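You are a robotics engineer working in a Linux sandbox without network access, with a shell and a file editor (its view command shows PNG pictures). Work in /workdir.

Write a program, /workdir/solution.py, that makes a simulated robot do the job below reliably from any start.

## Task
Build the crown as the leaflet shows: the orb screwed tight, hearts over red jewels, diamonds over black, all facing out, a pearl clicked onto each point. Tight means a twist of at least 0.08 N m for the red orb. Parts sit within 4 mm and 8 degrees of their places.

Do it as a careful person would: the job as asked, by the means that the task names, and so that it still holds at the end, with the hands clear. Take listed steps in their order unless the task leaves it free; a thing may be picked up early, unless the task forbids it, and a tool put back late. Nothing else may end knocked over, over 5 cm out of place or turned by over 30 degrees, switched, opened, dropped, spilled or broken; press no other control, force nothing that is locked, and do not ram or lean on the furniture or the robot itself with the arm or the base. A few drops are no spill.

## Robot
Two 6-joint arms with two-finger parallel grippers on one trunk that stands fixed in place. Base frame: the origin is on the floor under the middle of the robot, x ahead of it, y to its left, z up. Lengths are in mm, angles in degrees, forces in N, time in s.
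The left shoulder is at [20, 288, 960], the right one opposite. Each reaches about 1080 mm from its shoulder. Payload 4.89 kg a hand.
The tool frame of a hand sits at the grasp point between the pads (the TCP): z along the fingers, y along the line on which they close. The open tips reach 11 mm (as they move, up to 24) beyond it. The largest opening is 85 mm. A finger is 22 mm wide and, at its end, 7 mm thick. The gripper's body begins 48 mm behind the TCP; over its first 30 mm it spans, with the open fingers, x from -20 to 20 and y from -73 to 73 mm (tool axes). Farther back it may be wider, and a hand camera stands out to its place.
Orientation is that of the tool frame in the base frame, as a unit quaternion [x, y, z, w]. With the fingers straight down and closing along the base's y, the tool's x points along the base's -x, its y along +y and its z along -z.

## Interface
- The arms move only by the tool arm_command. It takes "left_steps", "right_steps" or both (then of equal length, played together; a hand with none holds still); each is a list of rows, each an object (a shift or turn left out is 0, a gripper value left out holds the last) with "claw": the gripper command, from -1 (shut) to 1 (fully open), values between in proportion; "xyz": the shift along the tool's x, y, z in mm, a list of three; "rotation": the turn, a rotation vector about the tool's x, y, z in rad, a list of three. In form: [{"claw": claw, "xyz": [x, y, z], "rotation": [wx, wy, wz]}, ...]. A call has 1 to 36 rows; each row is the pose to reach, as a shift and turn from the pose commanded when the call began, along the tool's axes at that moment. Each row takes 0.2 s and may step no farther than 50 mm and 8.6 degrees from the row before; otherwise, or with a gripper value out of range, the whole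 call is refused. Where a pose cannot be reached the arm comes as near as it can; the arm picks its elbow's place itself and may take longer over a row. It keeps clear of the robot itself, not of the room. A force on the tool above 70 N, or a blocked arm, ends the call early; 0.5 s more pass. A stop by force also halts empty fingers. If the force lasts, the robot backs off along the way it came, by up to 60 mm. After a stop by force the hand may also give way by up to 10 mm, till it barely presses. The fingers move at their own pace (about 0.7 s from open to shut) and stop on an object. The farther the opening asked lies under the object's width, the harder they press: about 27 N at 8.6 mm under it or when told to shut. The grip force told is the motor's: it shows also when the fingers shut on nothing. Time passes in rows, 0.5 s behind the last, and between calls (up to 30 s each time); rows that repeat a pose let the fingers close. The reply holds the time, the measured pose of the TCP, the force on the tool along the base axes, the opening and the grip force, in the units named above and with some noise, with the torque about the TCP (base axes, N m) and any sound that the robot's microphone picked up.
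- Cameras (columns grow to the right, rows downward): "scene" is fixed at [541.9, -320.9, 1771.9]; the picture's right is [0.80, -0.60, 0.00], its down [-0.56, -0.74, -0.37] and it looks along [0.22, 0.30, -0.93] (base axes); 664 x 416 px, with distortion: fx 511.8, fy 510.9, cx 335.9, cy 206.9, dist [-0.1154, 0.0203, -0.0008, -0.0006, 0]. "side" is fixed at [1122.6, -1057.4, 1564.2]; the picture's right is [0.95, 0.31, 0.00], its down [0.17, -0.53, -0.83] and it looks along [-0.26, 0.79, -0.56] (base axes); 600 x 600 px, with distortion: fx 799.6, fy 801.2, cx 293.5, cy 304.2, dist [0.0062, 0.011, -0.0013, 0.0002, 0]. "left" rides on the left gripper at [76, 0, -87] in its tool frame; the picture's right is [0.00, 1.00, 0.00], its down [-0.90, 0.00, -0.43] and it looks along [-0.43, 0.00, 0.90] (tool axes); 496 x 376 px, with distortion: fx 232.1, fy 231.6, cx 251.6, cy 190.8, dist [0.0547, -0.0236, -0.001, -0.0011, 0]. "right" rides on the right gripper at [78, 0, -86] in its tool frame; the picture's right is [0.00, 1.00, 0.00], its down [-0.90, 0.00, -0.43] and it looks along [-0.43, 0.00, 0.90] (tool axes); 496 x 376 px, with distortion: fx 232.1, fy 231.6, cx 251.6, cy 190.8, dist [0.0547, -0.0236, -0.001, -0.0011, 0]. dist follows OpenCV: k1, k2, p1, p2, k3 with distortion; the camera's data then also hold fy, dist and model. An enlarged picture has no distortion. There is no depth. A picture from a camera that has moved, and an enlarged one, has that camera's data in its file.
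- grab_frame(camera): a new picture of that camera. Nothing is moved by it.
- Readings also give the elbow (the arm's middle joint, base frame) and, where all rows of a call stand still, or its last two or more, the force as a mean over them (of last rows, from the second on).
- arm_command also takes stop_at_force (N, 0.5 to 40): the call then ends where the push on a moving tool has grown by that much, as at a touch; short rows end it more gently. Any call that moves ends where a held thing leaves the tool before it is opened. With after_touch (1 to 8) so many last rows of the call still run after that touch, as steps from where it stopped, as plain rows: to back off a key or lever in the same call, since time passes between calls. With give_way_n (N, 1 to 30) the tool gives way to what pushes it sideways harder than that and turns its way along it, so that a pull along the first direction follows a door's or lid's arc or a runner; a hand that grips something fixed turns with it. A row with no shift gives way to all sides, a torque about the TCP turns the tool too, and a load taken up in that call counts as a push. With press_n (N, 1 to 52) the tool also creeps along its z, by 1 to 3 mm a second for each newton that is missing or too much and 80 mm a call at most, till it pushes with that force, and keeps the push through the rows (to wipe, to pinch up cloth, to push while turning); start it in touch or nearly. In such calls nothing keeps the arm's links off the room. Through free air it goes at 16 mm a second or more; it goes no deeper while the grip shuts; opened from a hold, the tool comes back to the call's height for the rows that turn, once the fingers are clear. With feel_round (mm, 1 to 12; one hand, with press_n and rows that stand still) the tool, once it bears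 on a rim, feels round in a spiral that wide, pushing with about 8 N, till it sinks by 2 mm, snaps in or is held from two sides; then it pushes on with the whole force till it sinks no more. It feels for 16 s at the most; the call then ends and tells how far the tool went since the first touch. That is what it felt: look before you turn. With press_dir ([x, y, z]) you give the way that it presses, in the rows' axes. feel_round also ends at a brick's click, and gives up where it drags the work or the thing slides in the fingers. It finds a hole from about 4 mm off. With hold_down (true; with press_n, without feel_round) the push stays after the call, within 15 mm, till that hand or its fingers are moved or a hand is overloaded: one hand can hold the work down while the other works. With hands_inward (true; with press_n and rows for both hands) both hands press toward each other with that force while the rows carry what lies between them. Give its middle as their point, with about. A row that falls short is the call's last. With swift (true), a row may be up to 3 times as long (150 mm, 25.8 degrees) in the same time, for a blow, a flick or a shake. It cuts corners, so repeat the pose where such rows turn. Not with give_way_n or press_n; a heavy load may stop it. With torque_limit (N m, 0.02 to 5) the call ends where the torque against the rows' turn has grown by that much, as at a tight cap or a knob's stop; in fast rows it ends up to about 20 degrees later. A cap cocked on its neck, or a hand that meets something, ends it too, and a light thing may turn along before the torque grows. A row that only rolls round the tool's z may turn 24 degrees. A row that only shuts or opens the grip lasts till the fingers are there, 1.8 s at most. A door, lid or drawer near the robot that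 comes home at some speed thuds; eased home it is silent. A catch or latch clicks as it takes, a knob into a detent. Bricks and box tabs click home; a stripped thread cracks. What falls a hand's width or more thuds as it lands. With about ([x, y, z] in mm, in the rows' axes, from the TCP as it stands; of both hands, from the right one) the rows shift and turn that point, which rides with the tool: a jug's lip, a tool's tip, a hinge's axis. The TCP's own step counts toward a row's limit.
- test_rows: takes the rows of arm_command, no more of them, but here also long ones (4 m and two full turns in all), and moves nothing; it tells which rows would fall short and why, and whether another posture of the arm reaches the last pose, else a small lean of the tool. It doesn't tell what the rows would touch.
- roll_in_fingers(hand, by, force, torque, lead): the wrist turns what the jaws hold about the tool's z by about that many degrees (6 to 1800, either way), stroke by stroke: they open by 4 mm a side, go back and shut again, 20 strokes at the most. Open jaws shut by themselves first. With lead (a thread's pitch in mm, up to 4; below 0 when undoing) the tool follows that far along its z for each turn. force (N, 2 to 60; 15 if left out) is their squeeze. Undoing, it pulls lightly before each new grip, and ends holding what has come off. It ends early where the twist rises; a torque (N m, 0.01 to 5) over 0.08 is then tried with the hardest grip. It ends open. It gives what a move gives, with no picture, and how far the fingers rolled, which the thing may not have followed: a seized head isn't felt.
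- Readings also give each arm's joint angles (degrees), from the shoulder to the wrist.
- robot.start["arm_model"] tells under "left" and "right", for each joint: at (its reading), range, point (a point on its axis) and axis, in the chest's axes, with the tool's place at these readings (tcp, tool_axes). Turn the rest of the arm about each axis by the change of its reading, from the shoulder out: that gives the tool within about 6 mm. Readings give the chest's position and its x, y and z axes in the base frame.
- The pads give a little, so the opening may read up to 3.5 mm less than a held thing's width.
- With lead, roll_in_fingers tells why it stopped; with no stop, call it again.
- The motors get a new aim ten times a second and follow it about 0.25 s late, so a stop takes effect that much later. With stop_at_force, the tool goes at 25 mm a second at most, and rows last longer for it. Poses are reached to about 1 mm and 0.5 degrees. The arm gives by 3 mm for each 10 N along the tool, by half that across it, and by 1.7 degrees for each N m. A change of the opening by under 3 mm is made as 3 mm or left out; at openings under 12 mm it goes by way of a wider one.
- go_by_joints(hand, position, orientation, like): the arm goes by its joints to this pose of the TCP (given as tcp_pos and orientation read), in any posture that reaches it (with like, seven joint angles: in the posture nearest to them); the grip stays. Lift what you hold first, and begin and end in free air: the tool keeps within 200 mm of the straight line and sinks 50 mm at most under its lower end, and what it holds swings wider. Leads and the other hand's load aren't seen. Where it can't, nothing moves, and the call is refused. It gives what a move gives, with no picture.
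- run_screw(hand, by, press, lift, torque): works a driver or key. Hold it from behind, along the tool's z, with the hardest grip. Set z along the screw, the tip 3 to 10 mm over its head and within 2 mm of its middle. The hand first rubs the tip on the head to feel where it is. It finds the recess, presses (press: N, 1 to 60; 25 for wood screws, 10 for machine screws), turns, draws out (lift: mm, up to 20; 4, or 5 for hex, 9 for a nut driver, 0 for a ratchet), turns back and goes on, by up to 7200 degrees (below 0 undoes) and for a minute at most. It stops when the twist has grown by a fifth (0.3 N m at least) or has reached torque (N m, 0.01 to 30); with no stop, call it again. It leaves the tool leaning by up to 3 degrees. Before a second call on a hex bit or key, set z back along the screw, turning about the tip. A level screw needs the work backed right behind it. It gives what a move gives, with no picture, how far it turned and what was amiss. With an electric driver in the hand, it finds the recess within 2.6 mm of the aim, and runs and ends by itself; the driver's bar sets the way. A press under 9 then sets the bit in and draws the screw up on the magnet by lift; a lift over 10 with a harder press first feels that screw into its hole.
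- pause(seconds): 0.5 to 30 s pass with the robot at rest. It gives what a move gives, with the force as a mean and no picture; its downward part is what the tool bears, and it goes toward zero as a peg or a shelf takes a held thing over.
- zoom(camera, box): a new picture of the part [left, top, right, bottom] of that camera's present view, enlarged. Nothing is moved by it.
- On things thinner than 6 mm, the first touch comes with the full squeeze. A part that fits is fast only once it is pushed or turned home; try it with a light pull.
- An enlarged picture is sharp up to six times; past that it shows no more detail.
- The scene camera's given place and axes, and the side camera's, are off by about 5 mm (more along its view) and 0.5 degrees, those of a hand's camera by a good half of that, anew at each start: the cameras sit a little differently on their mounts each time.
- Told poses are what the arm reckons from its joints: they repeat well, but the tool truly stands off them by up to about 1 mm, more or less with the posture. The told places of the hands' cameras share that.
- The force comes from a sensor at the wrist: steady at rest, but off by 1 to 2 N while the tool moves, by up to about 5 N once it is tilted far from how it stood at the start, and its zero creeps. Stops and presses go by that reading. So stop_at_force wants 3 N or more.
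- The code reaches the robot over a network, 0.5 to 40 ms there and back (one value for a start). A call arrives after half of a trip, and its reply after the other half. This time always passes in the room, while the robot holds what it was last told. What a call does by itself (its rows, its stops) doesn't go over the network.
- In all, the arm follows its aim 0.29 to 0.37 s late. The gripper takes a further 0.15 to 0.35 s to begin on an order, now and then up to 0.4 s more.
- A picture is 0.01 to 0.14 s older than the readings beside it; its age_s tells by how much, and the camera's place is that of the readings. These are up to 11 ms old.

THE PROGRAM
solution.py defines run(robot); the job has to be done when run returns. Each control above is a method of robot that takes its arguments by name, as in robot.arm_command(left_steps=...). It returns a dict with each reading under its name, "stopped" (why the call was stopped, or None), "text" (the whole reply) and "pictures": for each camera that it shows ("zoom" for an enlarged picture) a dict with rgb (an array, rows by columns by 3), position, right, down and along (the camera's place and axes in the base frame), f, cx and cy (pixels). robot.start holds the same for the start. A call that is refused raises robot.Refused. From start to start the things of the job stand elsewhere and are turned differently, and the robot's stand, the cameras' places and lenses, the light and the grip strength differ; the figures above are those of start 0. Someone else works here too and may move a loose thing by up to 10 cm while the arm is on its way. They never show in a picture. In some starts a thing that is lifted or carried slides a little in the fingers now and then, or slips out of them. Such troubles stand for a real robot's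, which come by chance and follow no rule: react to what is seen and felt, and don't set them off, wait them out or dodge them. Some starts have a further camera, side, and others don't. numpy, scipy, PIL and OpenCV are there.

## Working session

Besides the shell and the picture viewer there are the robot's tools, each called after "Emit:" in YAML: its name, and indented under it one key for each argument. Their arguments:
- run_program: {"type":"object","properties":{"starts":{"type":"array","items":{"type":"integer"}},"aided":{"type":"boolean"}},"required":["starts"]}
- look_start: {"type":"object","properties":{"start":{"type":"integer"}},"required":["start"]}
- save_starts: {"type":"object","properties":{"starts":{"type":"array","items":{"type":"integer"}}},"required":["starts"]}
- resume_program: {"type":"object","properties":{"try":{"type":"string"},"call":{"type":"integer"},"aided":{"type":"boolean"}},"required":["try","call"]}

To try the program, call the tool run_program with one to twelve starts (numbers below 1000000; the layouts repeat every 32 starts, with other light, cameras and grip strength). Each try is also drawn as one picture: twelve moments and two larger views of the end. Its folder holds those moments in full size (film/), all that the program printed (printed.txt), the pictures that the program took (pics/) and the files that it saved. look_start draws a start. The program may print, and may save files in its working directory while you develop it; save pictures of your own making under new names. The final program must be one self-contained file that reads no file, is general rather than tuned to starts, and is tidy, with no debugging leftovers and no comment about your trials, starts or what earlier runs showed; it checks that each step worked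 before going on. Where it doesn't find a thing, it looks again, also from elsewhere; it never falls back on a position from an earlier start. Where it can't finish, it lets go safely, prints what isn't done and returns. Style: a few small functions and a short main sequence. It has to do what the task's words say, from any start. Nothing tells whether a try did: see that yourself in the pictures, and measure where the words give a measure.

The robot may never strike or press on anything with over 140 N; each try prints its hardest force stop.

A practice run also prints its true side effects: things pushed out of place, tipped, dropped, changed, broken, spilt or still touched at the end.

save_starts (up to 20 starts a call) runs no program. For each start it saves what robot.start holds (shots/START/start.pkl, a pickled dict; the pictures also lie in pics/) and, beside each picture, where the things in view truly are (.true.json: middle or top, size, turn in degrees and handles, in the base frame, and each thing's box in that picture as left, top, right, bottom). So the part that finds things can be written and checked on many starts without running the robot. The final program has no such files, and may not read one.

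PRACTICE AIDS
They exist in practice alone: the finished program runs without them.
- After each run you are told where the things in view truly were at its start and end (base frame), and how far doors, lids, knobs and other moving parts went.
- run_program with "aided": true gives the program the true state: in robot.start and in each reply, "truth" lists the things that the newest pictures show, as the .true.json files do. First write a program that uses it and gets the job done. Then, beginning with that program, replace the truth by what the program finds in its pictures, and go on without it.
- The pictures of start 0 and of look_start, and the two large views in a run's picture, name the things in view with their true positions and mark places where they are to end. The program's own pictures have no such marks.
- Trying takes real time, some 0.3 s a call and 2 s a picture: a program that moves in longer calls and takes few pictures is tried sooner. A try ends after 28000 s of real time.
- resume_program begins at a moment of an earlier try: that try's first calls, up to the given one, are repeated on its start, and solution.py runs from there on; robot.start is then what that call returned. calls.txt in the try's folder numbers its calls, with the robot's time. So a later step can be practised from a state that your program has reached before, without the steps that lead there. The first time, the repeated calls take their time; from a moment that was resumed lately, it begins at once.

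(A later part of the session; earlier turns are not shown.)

```bash
cd /workdir; cat src/d_sight.py src/e_hand.py
```

```text
# ---------------------------------------------------------------- pictures

# For each material the bounds of green / red, of blue / green and of the brightness.
MATERIALS = {
    "cloth": ((1.08, 9), (0.45, 1.0), (15, 300)),
    "gold": ((0.3, 9), (0, 0.38), (15, 300)),
    "wood": ((0.45, 0.85), (0, 0.7), (25, 300)),
    "red": ((0, 0.45), (0.45, 9), (25, 300)),
    "glossy red": ((0, 0.8), (0.45, 9), (25, 300)),
    "white": ((0.78, 1.1), (0.68, 1.2), (75, 300)),
    "black": ((0.75, 9), (0.6, 9), (0, 45)),
    "pad": ((0.78, 1.1), (0.68, 1.2), (45, 300)),
}


def likeness(rgb, material):
    """How much these colours are those of the material, from 0 to 1."""
    red, green, blue = np.moveaxis(rgb + 4, -1, 0)
    result = 1.0
    for value, (low, high), soft in zip((green / red, blue / green, rgb.max(-1)), MATERIALS[material], (0.1, 0.14, 20)):
        result = result * np.clip(np.minimum(value - low if low else soft, high - value) / soft + 0.5, 0, 1)
    return result


class Picture:
    def __init__(self, data):
        self.rgb = cv2.GaussianBlur(data["rgb"].astype(np.float32), (0, 0), 0.6)
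        self.view = shift(*data["position"])
        self.view[:3, :3] = np.transpose([data["right"], data["down"], data["along"]])
        self.focal, self.middle = np.array([data["f"], data.get("fy", data["f"])]), np.array([data["cx"], data["cy"]])
        self.distortion = data.get("dist", np.zeros(5))
        self.hidden = np.zeros(self.rgb.shape[:2], np.uint8)

    def project(self, points):
        seen = (points - place(self.view)) @ self.view[:3, :3]
        flat = np.clip(seen[..., :2] / np.maximum(seen[..., 2:], 1), -1.3, 1.3)
        square = (flat ** 2).sum(-1, keepdims=True)
        k1, k2, p1, p2, _ = self.distortion
        bent = flat * (1 + k1 * square + k2 * square ** 2 + 2 * flat @ [[p2], [p1]]) + square * [p2, p1]
        return bent * self.focal + self.middle

    def sample(self, pixels):
        """The colours at a table of pixel places; black outside the picture."""
        return cv2.remap(self.rgb, pixels.astype(np.float32), None, cv2.INTER_LINEAR)

    def shows(self, points, material):
        """For each of a table of points, how much it looks like the material."""
        return likeness(self.sample(self.project(np.array(points, ndmin=3))), material)

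    def hide(self, pose, pieces, margin=3):
        """Marks the pixels that these pieces cover as telling nothing about other things."""
        for piece in pieces:
            hull = cv2.convexHull(self.project(carry(pose, piece)).round().astype(np.int32))
            cv2.polylines(cv2.fillConvexPoly(self.hidden, hull, 1), [hull], True, 1, 2 * margin)

    def covers(self, pixels):
        return cv2.remap(self.hidden, np.array(pixels, np.float32, ndmin=3), None, cv2.INTER_NEAREST) > 0


class Map:
    """A picture redrawn as a map of the level at some height over the table."""

    def __init__(self, picture, height, middle=(770, 0), extent=(500, 750), step=2.0):
        xs, ys = [np.arange(m - e, m + e, step) for m, e in zip(middle, extent)]
        self.points = np.stack(np.meshgrid(xs, ys, [TABLE + height], indexing="ij"), -1)[:, :, 0]
        self.rgb, self.step = picture.sample(picture.project(self.points)), step

    def mask(self, material):
        return likeness(self.rgb, material).astype(np.float32)

    def mean(self, material, zone, size, angle=0):
        """For each place, the material's share of the zone(x, y) laid there at this angle."""
        span = np.arange(-(size // self.step), size // self.step + 1) * self.step
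        grid = carry(yaw(-angle), box(span, span, [0])).reshape(len(span), len(span), 3)
        kernel = zone(grid[..., 0], grid[..., 1]).astype(np.float32)
        return cv2.filter2D(self.mask(material), -1, kernel / kernel.sum(), borderType=cv2.BORDER_CONSTANT)

    def ring(self, material, inner, outer):
        return self.mean(material, lambda x, y: (inner <= np.hypot(x, y)) & (np.hypot(x, y) <= outer), outer)

    def peaks(self, score, least, spacing):
        """The cells of the highest scores, best first."""
        score, found = score.copy(), []
        while score.max() > least:
            found.append(np.unravel_index(score.argmax(), score.shape))
            score[norm(self.points - self.points[found[-1]], axis=-1) < spacing] = 0
        return found


def outline(picture, pose, pieces):
    """Points round the pieces' joint outline: their places on the thing, outward directions and piece numbers."""
    hulls, samples = [], []
    for number, piece in enumerate(pieces):
        pixels = picture.project(carry(pose, piece))
        ring = cv2.convexHull(pixels.astype(np.float32), returnPoints=False)[:, 0]
        sides = pixels[np.roll(ring, -1)] - pixels[ring]
        lengths = norm(sides, axis=1)
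        outward = sides[:, ::-1] * [1, -1] / np.maximum(lengths, 1e-9)[:, None]
        hulls.append((outward, (pixels[ring] * outward).sum(1)))
        along = np.interp(np.arange(1, lengths.sum(), 3), np.r_[0, lengths.cumsum()], np.arange(len(ring) + 1))
        side, part = along.astype(int), along[:, None] % 1
        points = piece[ring[side]] * (1 - part) + piece[np.roll(ring, -1)[side]] * part
        samples.append(np.c_[points, outward[side], np.full(len(side), number)])
    samples = np.vstack(samples)
    beyond = picture.project(carry(pose, samples[:, :3])) + samples[:, 3:5]
    keep = ((beyond > 5) & (beyond < np.array(picture.rgb.shape[1::-1]) - 5)).all(1)
    keep &= ~picture.covers(beyond)[0]
    for outward, offsets in hulls:
        keep &= (beyond @ outward.T - offsets).max(1) > 0
    return samples[keep, :3], samples[keep, 3:5], samples[keep, 5].astype(int)


OFFSETS = np.arange(-45, 45.1, 0.5)


def edges_across(picture, pixels, outward, materials, depth):
    """For each outline point and each of OFFSETS: how well an edge there suits the border of its material.

    The colours on the two sides of an edge are taken depth steps away from it.
    """
    strips = picture.sample(pixels[:, None] + OFFSETS[:, None] * outward[:, None])
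    change = norm(gaussian_filter1d(strips, 2, axis=1, order=1), axis=-1)
    body = np.zeros_like(change)
    for material in set(materials):
        rows = materials == material
        body[rows] = likeness(strips[rows], material) * strips[rows].max(-1)
    inner, outer = np.roll(body, depth, axis=1), np.roll(body, -depth, axis=1)
    suits = np.clip(2 * (inner - outer) / (inner + outer + 20), 0, 1)
    peak = (change >= np.roll(change, 1, axis=1)) & (change > np.roll(change, -1, axis=1))
    foremost = change / (maximum_filter1d(change, 2 * depth, axis=1) + 0.01)
    return peak * foremost * change ** 2 / (change ** 2 + 1.5) * (0.1 + 0.9 * suits)


def settle(picture, model, moved, step):
    """Draws the outline of the model at the pose moved(step) onto the edges near it."""
    pieces, materials = zip(*model)
    depth = int(np.clip(2 * picture.focal[0] / norm(place(moved(step)) - place(picture.view)), 5, 16))
    for blurs in ((14, 10, 7, 5), (5, 3.5, 2.5, 1.8), (1.8, 1.4, 1.1, 1.0)):
        points, outward, numbers = outline(picture, moved(step), pieces)
        if len(points) < 20:
            return 0.0, step
        pixels = picture.project(carry(moved(step), points))
        slopes = np.array([((picture.project(carry(moved(step + nudge), points)) - pixels) * outward).sum(1)
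                           for nudge in 0.01 * np.eye(6)]).T / 0.01
        edges, change = edges_across(picture, pixels, outward, np.array(materials)[numbers], depth), np.zeros(6)
        for blur in np.repeat(blurs, 5):
            pull = edges * np.exp(-0.5 * ((OFFSETS - (slopes @ change)[:, None]) / blur) ** 2)
            weight = 0.3 / blur ** 2 / (pull.sum(1) + 0.3)
            change = np.linalg.solve((slopes.T * (weight * pull.sum(1))) @ slopes + np.eye(6),
                                     slopes.T @ (weight * (pull @ OFFSETS)) - step)
        step = step + change
    return pull.max(1).mean(), step


def fit(picture, pose, model, spread, pivot=(0, 0, 0), tries=8):
    """The pose near the given one that best lays the model's outline on edges, and the share that lies on them.

    spread tells how unsure the given pose is: along its axes, and about them through the pivot.
    """
    def moved(step):
        return pose @ shift(*(pivot + step[:3] * spread[:3])) @ spin(step[3:] * spread[3:]) @ inv(shift(*pivot))

    starts = np.r_[np.zeros((1, 6)), np.random.default_rng(0).normal(size=(tries - 1, 6))]
    share, step = max((settle(picture, model, moved, start) for start in starts),
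                      key=lambda result: result[0] - 0.002 * result[1] @ result[1])
    return moved(step), share


# ---------------------------------------------------------------- a hand

class Hand:
    def __init__(self, robot, name):
        self.robot, self.name, self.side = robot, name, 1 if name == "left" else -1
        self.read(robot.start)
        self.aim, self.held = self.pose, None
        self.lens = Picture(robot.start["pictures"][name])
        self.mount = inv(self.pose) @ self.lens.view

    def read(self, reply):
        self.pose = shift(*reply[self.name + "_tcp_pos"])
        self.pose[:3, :3] = Rotation.from_quat(reply[self.name + "_orientation"]).as_matrix()
        self.width, self.report = reply[self.name + "_width"], reply["text"]
        self.force, self.torque = np.array(reply[self.name + "_force"]), np.array(reply[self.name + "_wrist_torque"])

    def rides_on(self, other):
        return self is other

    def follow(self, poses, opening=None, **limits):
        """Runs through the poses; tells whether one of the limits ended the run."""
        claw = {} if opening is None else {"claw": opening / 42.5 - 1}
        for first in range(0, len(poses), 21):
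            steps = [inv(self.aim) @ pose for pose in poses[first:first + 21]]
            rows = [{"xyz": place(s).tolist(), "rotation": np.radians(rotvec(s)).tolist(), **claw} for s in steps]
            reply = self.robot.arm_command(**{self.name + "_steps": rows}, **limits)
            self.read(reply)
            if reply["stopped"] or "out of reach" in reply["text"]:
                self.aim = self.pose
                if limits and reply["stopped"] and "left the tool" not in reply["stopped"]:
                    return True
                raise Trouble(f"the {self.name} hand was stopped: {reply['stopped'] or 'out of reach'}")
            self.aim = poses[first + len(steps) - 1]
        return False

    def move(self, goal, step=30.0, **limits):
        return self.follow(between(self.side, self.aim, goal, step) + [goal], **limits)

    def grip(self, opening):
        self.follow([self.aim], opening)

    def feel(self, force):
        """Pushes straight down, feeling round in a small spiral till the held part finds its hole."""
        self.read(self.robot.arm_command(**{self.name + "_steps": [{}, {}]}, press_n=force, feel_round=3,
                                         press_dir=(-self.aim[2, :3]).tolist()))
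        self.aim = self.pose

    def gap(self, pose, opening, obstacles):
        """How near the hand at this pose comes to the obstacles (a tree of points), with its load, were that to slide down."""
        gap = clearance(self.side, pose, opening, obstacles.data)
        if self.held:
            load = carry(pose @ self.held.local, CLOUDS[self.held.kind][::5])
            sag = 55 if self.held.kind in HEIGHT else 0
            gap = min(gap, obstacles.query(np.vstack([load - [0, 0, part * sag] for part in (0, 0.33, 0.67, 1)]))[0].min())
        return gap

    def travel(self, goal, cloud, opening=None):
        """Goes to the goal by the lowest way that is well clear of the cloud."""
        obstacles, width = cKDTree(cloud), max(self.width, opening or 0)
        ends = [(end, min(self.gap(end, width, obstacles), 25)) for end in (self.aim, goal)]
        for (wanted, growth), lift in itertools.product(((22, 0.15), (10, 0.04)), range(0, 301, 30)):
            corners = [self.aim] + [raised(end, np.clip(PARK_HEIGHT - end[2, 3], 0, lift)) for end, _ in ends] + [goal]
            way = [within_reach(self.side, pose) for a, b in zip(corners, corners[1:]) for pose in between(self.side, a, b)]
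            if all(self.gap(pose, width, obstacles)
                   > min(wanted, *[gap - 3 + growth * norm(place(pose) - place(end)) for end, gap in ends]) for pose in way):
                self.follow(way + way[-1:], opening)
                self.aim = self.pose
                return
        raise Trouble(f"there is no free way for the {self.name} hand")

    def park(self, cloud):
        home = shift(380, 500 * self.side, PARK_HEIGHT) @ pointing(0, 0)
        if norm(place(home) - place(self.pose)) > 5:
            self.travel(home, cloud)

    def look(self, points, margin):
        """An enlarged picture of these points and of some mm round them."""
        self.lens.view = self.pose @ self.mount
        pixels = self.lens.project(np.vstack([np.add(points, corner) for corner in margin * np.r_[np.eye(3), -np.eye(3)]]))
        size = self.lens.rgb.shape[1::-1]
        low, high = np.clip(pixels.min(0), 0, size), np.clip(pixels.max(0), 0, size)
        if (high - low).min() < 10:
            raise Trouble(f"the {self.name} camera is looking elsewhere")
        reply = self.robot.zoom(camera=self.name, box=np.r_[low, high].round().astype(int).tolist())
        picture = Picture(reply["pictures"]["zoom"])
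        picture.view = self.lens.view
        return picture

    def calibrate(self):
        """Finds how the camera really sits, from where it sees the open fingers."""
        picture = self.look(carry(self.pose, np.vstack([piece for piece, _ in MODELS["pads"]])), 8)
        seen, share = fit(picture, self.pose, MODELS["pads"], (3, 3, 3, 0.3, 0.3, 0.3), tries=20)
        if share > 0.3:
            self.mount = inv(seen) @ picture.view
```

```bash
cd /workdir; cat src/f_find.py src/g_bench.py
```

```text
# ---------------------------------------------------------------- finding things

def spot_things(picture):
    """The band, the blocks and the loose balls, roughly, from a picture of the table."""
    def off_block(x, y):
        return np.maximum(abs(x) - 105, abs(y) - 36)

    things, level = [], Map(picture, RIM)
    for cell in level.peaks(level.ring("red", 16, 50) * level.ring("gold", 72, 90), 0.05, 2000):
        things.append(Thing("band", shift(*level.points[cell][:2], TABLE)))
    for kind, material, height, shine in (("orb", "red", RADIUS["orb"], 0), ("pearl", "white", FOOT["pearl"], 1.6)):
        level, size = Map(picture, height), RADIUS[kind]
        score = level.ring(material, 0, 0.7 * size) - 2 * level.ring(material, size + 4, size + 9)
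        score *= level.ring("cloth", size + 3, size + 10)
        score *= cv2.GaussianBlur(level.rgb[..., 2], (0, 0), 1.5) > shine * cv2.GaussianBlur(level.rgb[..., 2], (0, 0), 7)
        things += [Thing(kind, shift(*level.points[cell])) for cell in level.peaks(score, 0.35, 2 * size)]
    level, angles = Map(picture, 10, step=3.0), range(0, 180, 4)
    scores = np.array([level.mean("wood", lambda x, y: off_block(x, y) < 0, 130, angle)
                       * level.mean("cloth", lambda x, y: abs(off_block(x, y) - 8) < 6, 130, angle) for angle in angles])
    for cell in level.peaks(scores.max(0), 0.58, 90)[:2]:
        things.append(Thing("block", shift(*level.points[cell][:2], TABLE) @ yaw(angles[scores.argmax(0)[cell]])))
    return things


def walls(table):
    """A cloud along the far edges of the table, where a wall may stand."""
    corners = cv2.boxPoints(cv2.minAreaRect(table[:, :2].astype(np.float32)))
    cloud = []
    for a, b in zip(corners, np.roll(corners, 1, axis=0)):
        if abs(azimuth((a + b) / 2 - corners.mean(0))) < 72:
            cloud += [[*spot, TABLE + height] for spot in np.linspace(1.5 * a - 0.5 * b, 1.5 * b - 0.5 * a, 60)
                      for height in range(0, 750, 50) if norm(spot) < 1300]
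    return np.reshape(cloud, (-1, 3))


def spot_clutter(picture, things):
    """A cloud over whatever else stands on the table, and the places where the cloth lies open."""
    level = Map(picture, 0, step=4.0)
    cloth = cv2.morphologyEx((level.mask("cloth") > 0.3).astype(np.uint8), cv2.MORPH_OPEN, np.ones((3, 3)))
    table = cv2.fillConvexPoly(np.zeros_like(cloth), cv2.convexHull(cv2.findNonZero(cloth)), 1)
    known = np.zeros(picture.rgb.shape[:2], np.uint8)
    for thing in things:
        hull = cv2.convexHull(picture.project(thing.cloud()).round().astype(np.int32))
        cv2.polylines(cv2.fillConvexPoly(known, hull, 1), [hull], True, 1, 10)
    known = cv2.remap(known, picture.project(level.points).astype(np.float32), None, cv2.INTER_NEAREST)
    other = cv2.morphologyEx((1 - cloth) * (1 - known), cv2.MORPH_OPEN, np.ones((3, 3)))
    heights = np.minimum(25 + 2 * level.step * cv2.distanceTransform(other, cv2.DIST_L2, 3), 265)
    inside = (other * cv2.erode(table, np.ones((5, 5))))[::2, ::2] > 0
    room = level.step * cv2.distanceTransform(cloth, cv2.DIST_L2, 3)
    clutter = (level.points + heights[..., None] * [0, 0, 1])[::2, ::2][inside]
    return np.r_[clutter, walls(level.points[table > 0])], level.points[::5, ::5][room[::5, ::5] > 50]


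def settle_on(picture, thing, spread, least, pivot=(0, 0, 0), tries=8, model=None):
    """Corrects the thing's pose from the picture, or raises Trouble if it is not there."""
    pose, share = fit(picture, thing.pose, model or MODELS[thing.kind], spread, pivot, tries)
    if share < least:
        thing.seen = False
        raise Trouble(f"the {thing.kind} is not where it was expected")
    thing.pose = pose


def find_band(hand, band, riders, spread):
    """Corrects the band's pose; the riders are the things that stand on it or are held before it."""
    picture = hand.look(carry(band.pose, lathe((88, RIM), (88, 22))), 5 + 2 * spread)
    picture.hide(hand.pose, hand_pieces(hand.width)[:10])
    band.pose = levelled(band.pose)
    if spread > 3:
        settle_on(picture, band, (spread, spread, 1, 0.2, 0.2, 0.5), 0.15, (0, 0, RIM), tries=12)
        frame = np.r_[box([71], np.linspace(-10, 10, 5), [RIM]), box([73.5, 76.5, 79.5], [-10.4, 10.4], [RIM])]
        turns = np.arange(-30, 30)
        marks = np.array([np.vstack([carry(band.pose @ yaw(turn + a), frame) for a in range(0, 360, 60)]) for turn in turns])
        bright = (picture.shows(marks, "gold") * picture.sample(picture.project(marks)).max(-1)).mean(1)
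        band.pose = band.pose @ yaw(turns[bright.argmax()])
    for thing in riders:
        picture.hide(thing.pose, SHAPES[thing.kind])
    settle_on(picture, band, (2, 2, 1, 0.2, 0.2, 3), 0.35, (0, 0, RIM), tries=4)
    return picture


def read_jewels(picture, band):
    """Turns the band's frame so that its x points at a red jewel."""
    votes = 0
    for index in range(6):
        jewel = slot_pose(band.pose, index) @ shift(12, 0, -16)
        sight = carry(inv(jewel), place(picture.view))
        if sight[0] > 0.15 * norm(sight):
            votes += (-1) ** index * (2 * picture.shows(carry(jewel, box([0], [-2, 0, 2], [-2, 0, 2])), "red").mean() - 1)
    if abs(votes) < 0.4:
        raise Trouble("the jewels cannot be told apart")
    band.pose = band.pose @ yaw(0 if votes > 0 else 60)


def read_block(picture, block):
    """The points that stand in the block: their outlines tell their kind, their emblems the way they face."""
    points = []
    for x in (-BLOCK_PITCH, 0, BLOCK_PITCH):
        seat = block.pose @ shift(x, 0, BLOCK_SEAT)
        seat = seat @ yaw(0 if carry(inv(seat), place(picture.view))[0] > 0 else 180)
        fits = {kind: fit(picture, seat, MODELS[kind], (1.5, 1.5, 0.5, 1, 1, 1), tries=2) for kind in HEIGHT}
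        kind = max(fits, key=lambda kind: fits[kind][1])
        pose, share = fits[kind]
        if share > 0.3:
            plain = picture.shows(carry(pose, box([3], [-3, 0, 3], [11, 14, 17])), "gold").mean() > 0.5
            points.append(Thing(kind, seat @ yaw(180 * plain), block))
    return points


def find_ball(hand, ball):
    """Corrects the pose of a loose ball, which may stand on its foot or lie on its side."""
    kind, picture = ball.kind, hand.look(place(ball.pose), 42)
    size, material = RADIUS[kind], MODELS[kind][0][1]
    picture.hide(hand.pose, hand_pieces(hand.width)[:4], 0)
    level = Map(picture, place(ball.pose)[2] - TABLE, place(ball.pose)[:2], (45, 45), 1.0)
    cells = level.peaks(level.ring(material, 0, size) - level.ring(material, size + 3, size + 8), 0.4, 20)
    rough = min([level.points[cell] for cell in cells], key=lambda p: norm(p - place(ball.pose)), default=place(ball.pose))
    sight = place(fit(picture, shift(*rough), MODELS[kind][:1], (3, 3, 4, 1, 1, 1), tries=3)[0]) - place(picture.view)

    def resting(height):
        return shift(*(place(picture.view) + sight * (TABLE + height - picture.view[2, 3]) / sight[2]))

    fits = [fit(picture, resting(FOOT[kind]), MODELS[kind], (1.5, 1.5, 0.7, 0.1, 0.1, 0.1), tries=2)]
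    fits += [fit(picture, resting(size) @ yaw(a) @ pitch(LYING[kind]), MODELS[kind], (0.7, 1.5, 1.5, 10, 0.5, 0.1), tries=1)
             for a in range(0, 360, 20)]
    pose, share = max(fits, key=lambda result: result[1] + 0.04 * result[0][:3, 2] @ ball.pose[:3, 2])
    if share < 0.35:
        raise Trouble(f"the {kind} is not where it was expected")
    ball.pose = pose


def find_point(hand, point):
    """Corrects the pose of a point that stands in a block or in the band."""
    picture = hand.look(carry(point.pose, np.vstack(SHAPES[point.kind])), 10)
    settle_on(picture, point, (2, 2, 1, 1.5, 1.5, 2), 0.25)


def find_pin(hand, point):
    """Corrects the pose of a mounted point, and with it the band's, from over its pin."""
    top = (0, 0, HEIGHT[point.kind] - PIN)
    before, band = carry(point.pose, top), point.parent
    picture = hand.look(before, 24)
    picture.hide(hand.pose, hand_pieces(hand.width)[:4])
    picture.hide(hand.held.pose, SHAPES["pearl"])
    seen = Thing(point.kind, point.pose)
    band.seen = False
    settle_on(picture, seen, (3, 3, 0.5, 1, 1, 1.5), 0.3, top, 12)
    band.pose = shift(*(carry(seen.pose, top) - before)[:2]) @ band.pose
    band.seen = True


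def likely_slides(picture, point):
    """A few guesses at how a point has slid and turned between the pads, by where its collar and its wings show."""
    (wing, wing_top), collar = PROFILE[point.kind][1], HEIGHT[point.kind] - PIN
    ring, steps = lathe((1, 0), count=12), np.array([1.2, 3, 6, 10])
    gold = np.r_[ring * 4.4 + [0, 0, collar], box([0], np.r_[wing - steps, steps - wing], [wing_top + 1])]
    bare = np.r_[ring[abs(ring[:, 0]) > 0.6] * 6.6 + [0, 0, collar - 1], box([0], np.r_[wing + steps, -steps - wing], [wing_top / 2])]
    spread = np.ones((1, int(1.5 * picture.focal[0] / 100) * 2 + 1))
    wide, plain = cv2.dilate(likeness(picture.rgb, "gold"), spread), likeness(picture.rgb, "gold")
    slides, options = box([0], np.arange(-18, 19), np.arange(-44, 20, 2)), []
    for turn in np.arange(-60, 61, 1.5):
        turned = shift(z=25) @ spin([turn, 0, 0]) @ shift(z=-25)
        marks = np.r_[gold, bare]
        pixels = picture.project(carry(point.pose, carry(turned, marks) + slides[:, None])).astype(np.float32)
        seen = np.where(marks[:, 2] > 20, *[cv2.remap(mask, pixels, None, cv2.INTER_LINEAR) for mask in (plain, wide)])
        scores = seen @ np.r_[np.ones(len(gold)), -np.ones(len(bare))] - 0.01 * (norm(slides, axis=1) + abs(turn))
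        options.append((scores.max(), shift(*slides[scores.argmax()]) @ turned))
    guesses = []
    for _, slide in sorted(options, key=lambda option: -option[0]):
        if all(differs(slide, guess, 100, 5) for guess in guesses):
            guesses.append(slide)
    return guesses[:3]


def fit_held_point(picture, point):
    """The pose of a point between the pads, and how well it fits; it has slid only if that fits clearly better."""
    def settled(slide):
        return fit(picture, point.pose @ slide, MODELS["held " + point.kind], (0.3, 1.5, 3, 2, 0.4, 0.6), (0, 0, 25), 3)

    pose, share = settled(np.eye(4))
    other, other_share = max(map(settled, likely_slides(picture, point)), key=lambda result: result[1])
    return (other, other_share) if other_share > share + 0.03 else (pose, share)


def find_held_ball(hand):
    """The pads keep a ball midway between them, but it may slide along them and turn about them."""
    ball, model = hand.held, MODELS[hand.held.kind]
    ball.local = shift(y=-ball.local[1, 3]) @ ball.local
    picture = hand.look(place(ball.pose), FOOT[ball.kind] + 16)
    picture.hide(hand.pose, hand_pieces(hand.width - 2)[:2], 4)
    square = yaw(azimuth(ball.local[1, :3]) - 90)
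    pose = fit(picture, ball.pose @ square, model[:1], (2.5, 0.2, 2.5, 0.1, 0.1, 0.1), tries=6)[0]
    pose = fit(picture, pose, model, (0.1, 0.1, 0.1, 1, 12, 0.1), tries=8)[0] @ inv(square)
    if differs(pose, ball.pose, 2.5, 7):
        ball.pose = pose


def find_held_point(hand):
    """The pads keep the plate flat, with or without its raised emblem between them, but it may slide."""
    point = hand.held
    point.pose = point.pose @ shift(inv(point.local)[0, 3] - np.clip(hand.width / 2 - 2, 0, 1))
    picture = hand.look(carry(point.pose, np.vstack(SHAPES[point.kind])), 16)
    point.pose = point.pose @ find_slide(picture, point)
    settle_on(picture, point, (0.2, 1.5, 3, 2, 0.1, 0.1), 0.4, (0, 0, 25), 4, MODELS["held " + point.kind])


class Bench:
    """The two hands, and what is known of the things on the table."""

    def __init__(self, robot):
        self.robot, self.hands = robot, [Hand(robot, "left"), Hand(robot, "right")]
        self.things, self.band, self.tight = [], None, False
        self.clutter, self.open_places, self.scene_error = np.zeros((1, 3)), np.zeros((0, 3)), np.zeros(3)

    def mounted(self, *kinds):
        return [thing for thing in self.things if thing.kind in kinds and thing.rides_on(self.band)]

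    def spare(self, *kinds):
        return [thing for thing in self.things if thing.kind in kinds and not thing.rides_on(self.band)]

    def obstacles(self, *without):
        return np.vstack([self.clutter] + [thing.cloud() for thing in self.things
                                           if thing not in without and thing.parent not in self.hands])

    def go(self, hand, goal, opening=None):
        """Sends one hand to the goal, with the other out of its way."""
        self.hands[self.hands[0] is hand].park(self.obstacles())
        hand.travel(goal, self.obstacles(), opening)

    def park(self):
        for hand in self.hands:
            hand.park(self.obstacles())

    def recover(self):
        """After a mishap: lifts the hands straight up, and forgets a load that is gone."""
        for hand in self.hands:
            if hand.held and hand.width < 2:
                self.things.remove(hand.held)
                hand.held = None
            with contextlib.suppress(Trouble, self.robot.Refused):
                hand.move(within_reach(hand.side, raised(hand.aim, np.clip(1000 - hand.aim[2, 3], 0, 120))), step=15)

    def note(self, picture):
        """Takes in the things that a picture of the table shows; returns them."""
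        found = []
        for thing in spot_things(picture):
            if thing.kind in RADIUS and any(norm(np.subtract(*picture.project(np.array([place(thing.pose), place(other.pose)])))) < 8
                                            for other in self.things if other.kind == thing.kind and other.parent):
                continue
            gaps = {other: norm(place(other.pose) - place(thing.pose))
                    for other in self.things if other.kind == thing.kind and not other.parent and other not in found}
            known = min(gaps, key=gaps.get, default=None)
            if known is None or gaps[known] > (12 if thing.kind in RADIUS else 150):
                self.things.append(thing)
                known = thing
            elif gaps[known] > 10:
                turn = wrap(azimuth(thing.pose[:3, 0]) - azimuth(known.pose[:3, 0]), 180) * (thing.kind == "block")
                known.pose, known.seen = shift(*(place(thing.pose) - place(known.pose))) @ known.pose @ yaw(turn), False
            found.append(known)
        return found

    def survey(self):
        """Looks over the table with the arms out of the way, then closely at a band or block that is new or has moved."""
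        self.park()
        picture = Picture(self.robot.grab_frame(camera="scene")["pictures"]["scene"])
        picture.view = shift(*self.scene_error) @ picture.view
        found = self.note(picture)
        self.things = [thing for thing in self.things if thing in found or thing.parent or thing.kind not in RADIUS]
        self.clutter, self.open_places = spot_clutter(picture, self.things)
        if self.band is None:
            self.meet_band()
        if not self.band.seen:
            self.inspect_band()
        for block in self.spare("block"):
            if not block.seen:
                self.inspect_block(block)

    def meet_band(self):
        """The first close look at the band also shows by how much the scene camera is off."""
        if not self.spare("band"):
            self.search("band")
        band = self.spare("band")[0]
        rough = place(band.pose)
        self.inspect_band(band)
        self.band, self.scene_error = band, (place(band.pose) - rough) * [1, 1, 0]
        self.clutter, self.open_places = self.clutter + self.scene_error, self.open_places + self.scene_error
        for thing in self.spare("block", "orb", "pearl"):
            thing.pose = shift(*self.scene_error) @ thing.pose

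    def search(self, kind):
        """Looks for a thing that the scene camera does not show, with the hands' cameras."""
        for x, y in ((800, 0), (750, 250), (750, -250), (550, 0), (950, -150)):
            with contextlib.suppress(Trouble):
                hand = self.view(np.array([x, y, TABLE + 80]), range(-60, 61, 20), 10)
                self.note(Picture(self.robot.grab_frame(camera=hand.name)["pictures"][hand.name]))
            if self.spare(kind):
                return
        raise Trouble(f"no {kind} is to be seen")

    def view(self, target, headings, slant):
        """Brings an empty hand's camera to look at the target, at some slant from the vertical."""
        cloud, options = self.obstacles(), []
        for hand, heading, extra in itertools.product(self.hands, headings, (0, 10)):
            tool = pointing(heading, slant + extra - 20)
            eye = target - 250 * pointing(heading, slant + extra)[:3, 2]
            tool = shift(*(eye - place(tool @ hand.mount))) @ tool
            if not hand.held and clearance(hand.side, tool, 85, cloud) > 20:
                options.append((min(ease(hand.side, tool), 100) - extra - 0.02 * norm(target - shoulder(hand.side)), hand, tool))
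        if not options:
            raise Trouble("there is no room to look from")
        _, hand, tool = max(options, key=lambda option: option[0])
        self.go(hand, within_reach(hand.side, tool), 85)
        return hand

    def inspect_band(self, band=None):
        band = band or self.band
        hand = self.view(carry(band.pose, [0, 0, RIM]), range(-45, 46, 15), 48)
        picture = find_band(hand, band, self.mounted("orb", *HEIGHT), 10)
        if not self.mounted(*HEIGHT):
            read_jewels(picture, band)
        band.seen = True

    def inspect_block(self, block):
        heading = wrap(azimuth(block.pose[:3, 0]), 180)
        hand = self.view(carry(block.pose, [0, 0, 30]), [heading + turn for turn in (-35, 35, 145, 215)], 40)
        picture = hand.look(carry(block.pose, np.r_[SHAPES["block"][0], box([-BLOCK_PITCH, BLOCK_PITCH], [0], [112])]), 12)
        settle_on(picture, block, (5, 5, 0.2, 0.1, 0.1, 3), 0.2)
        block.pose = levelled(block.pose)
        self.things = [thing for thing in self.things if thing.parent is not block] + read_block(picture, block)
        block.seen = True
```

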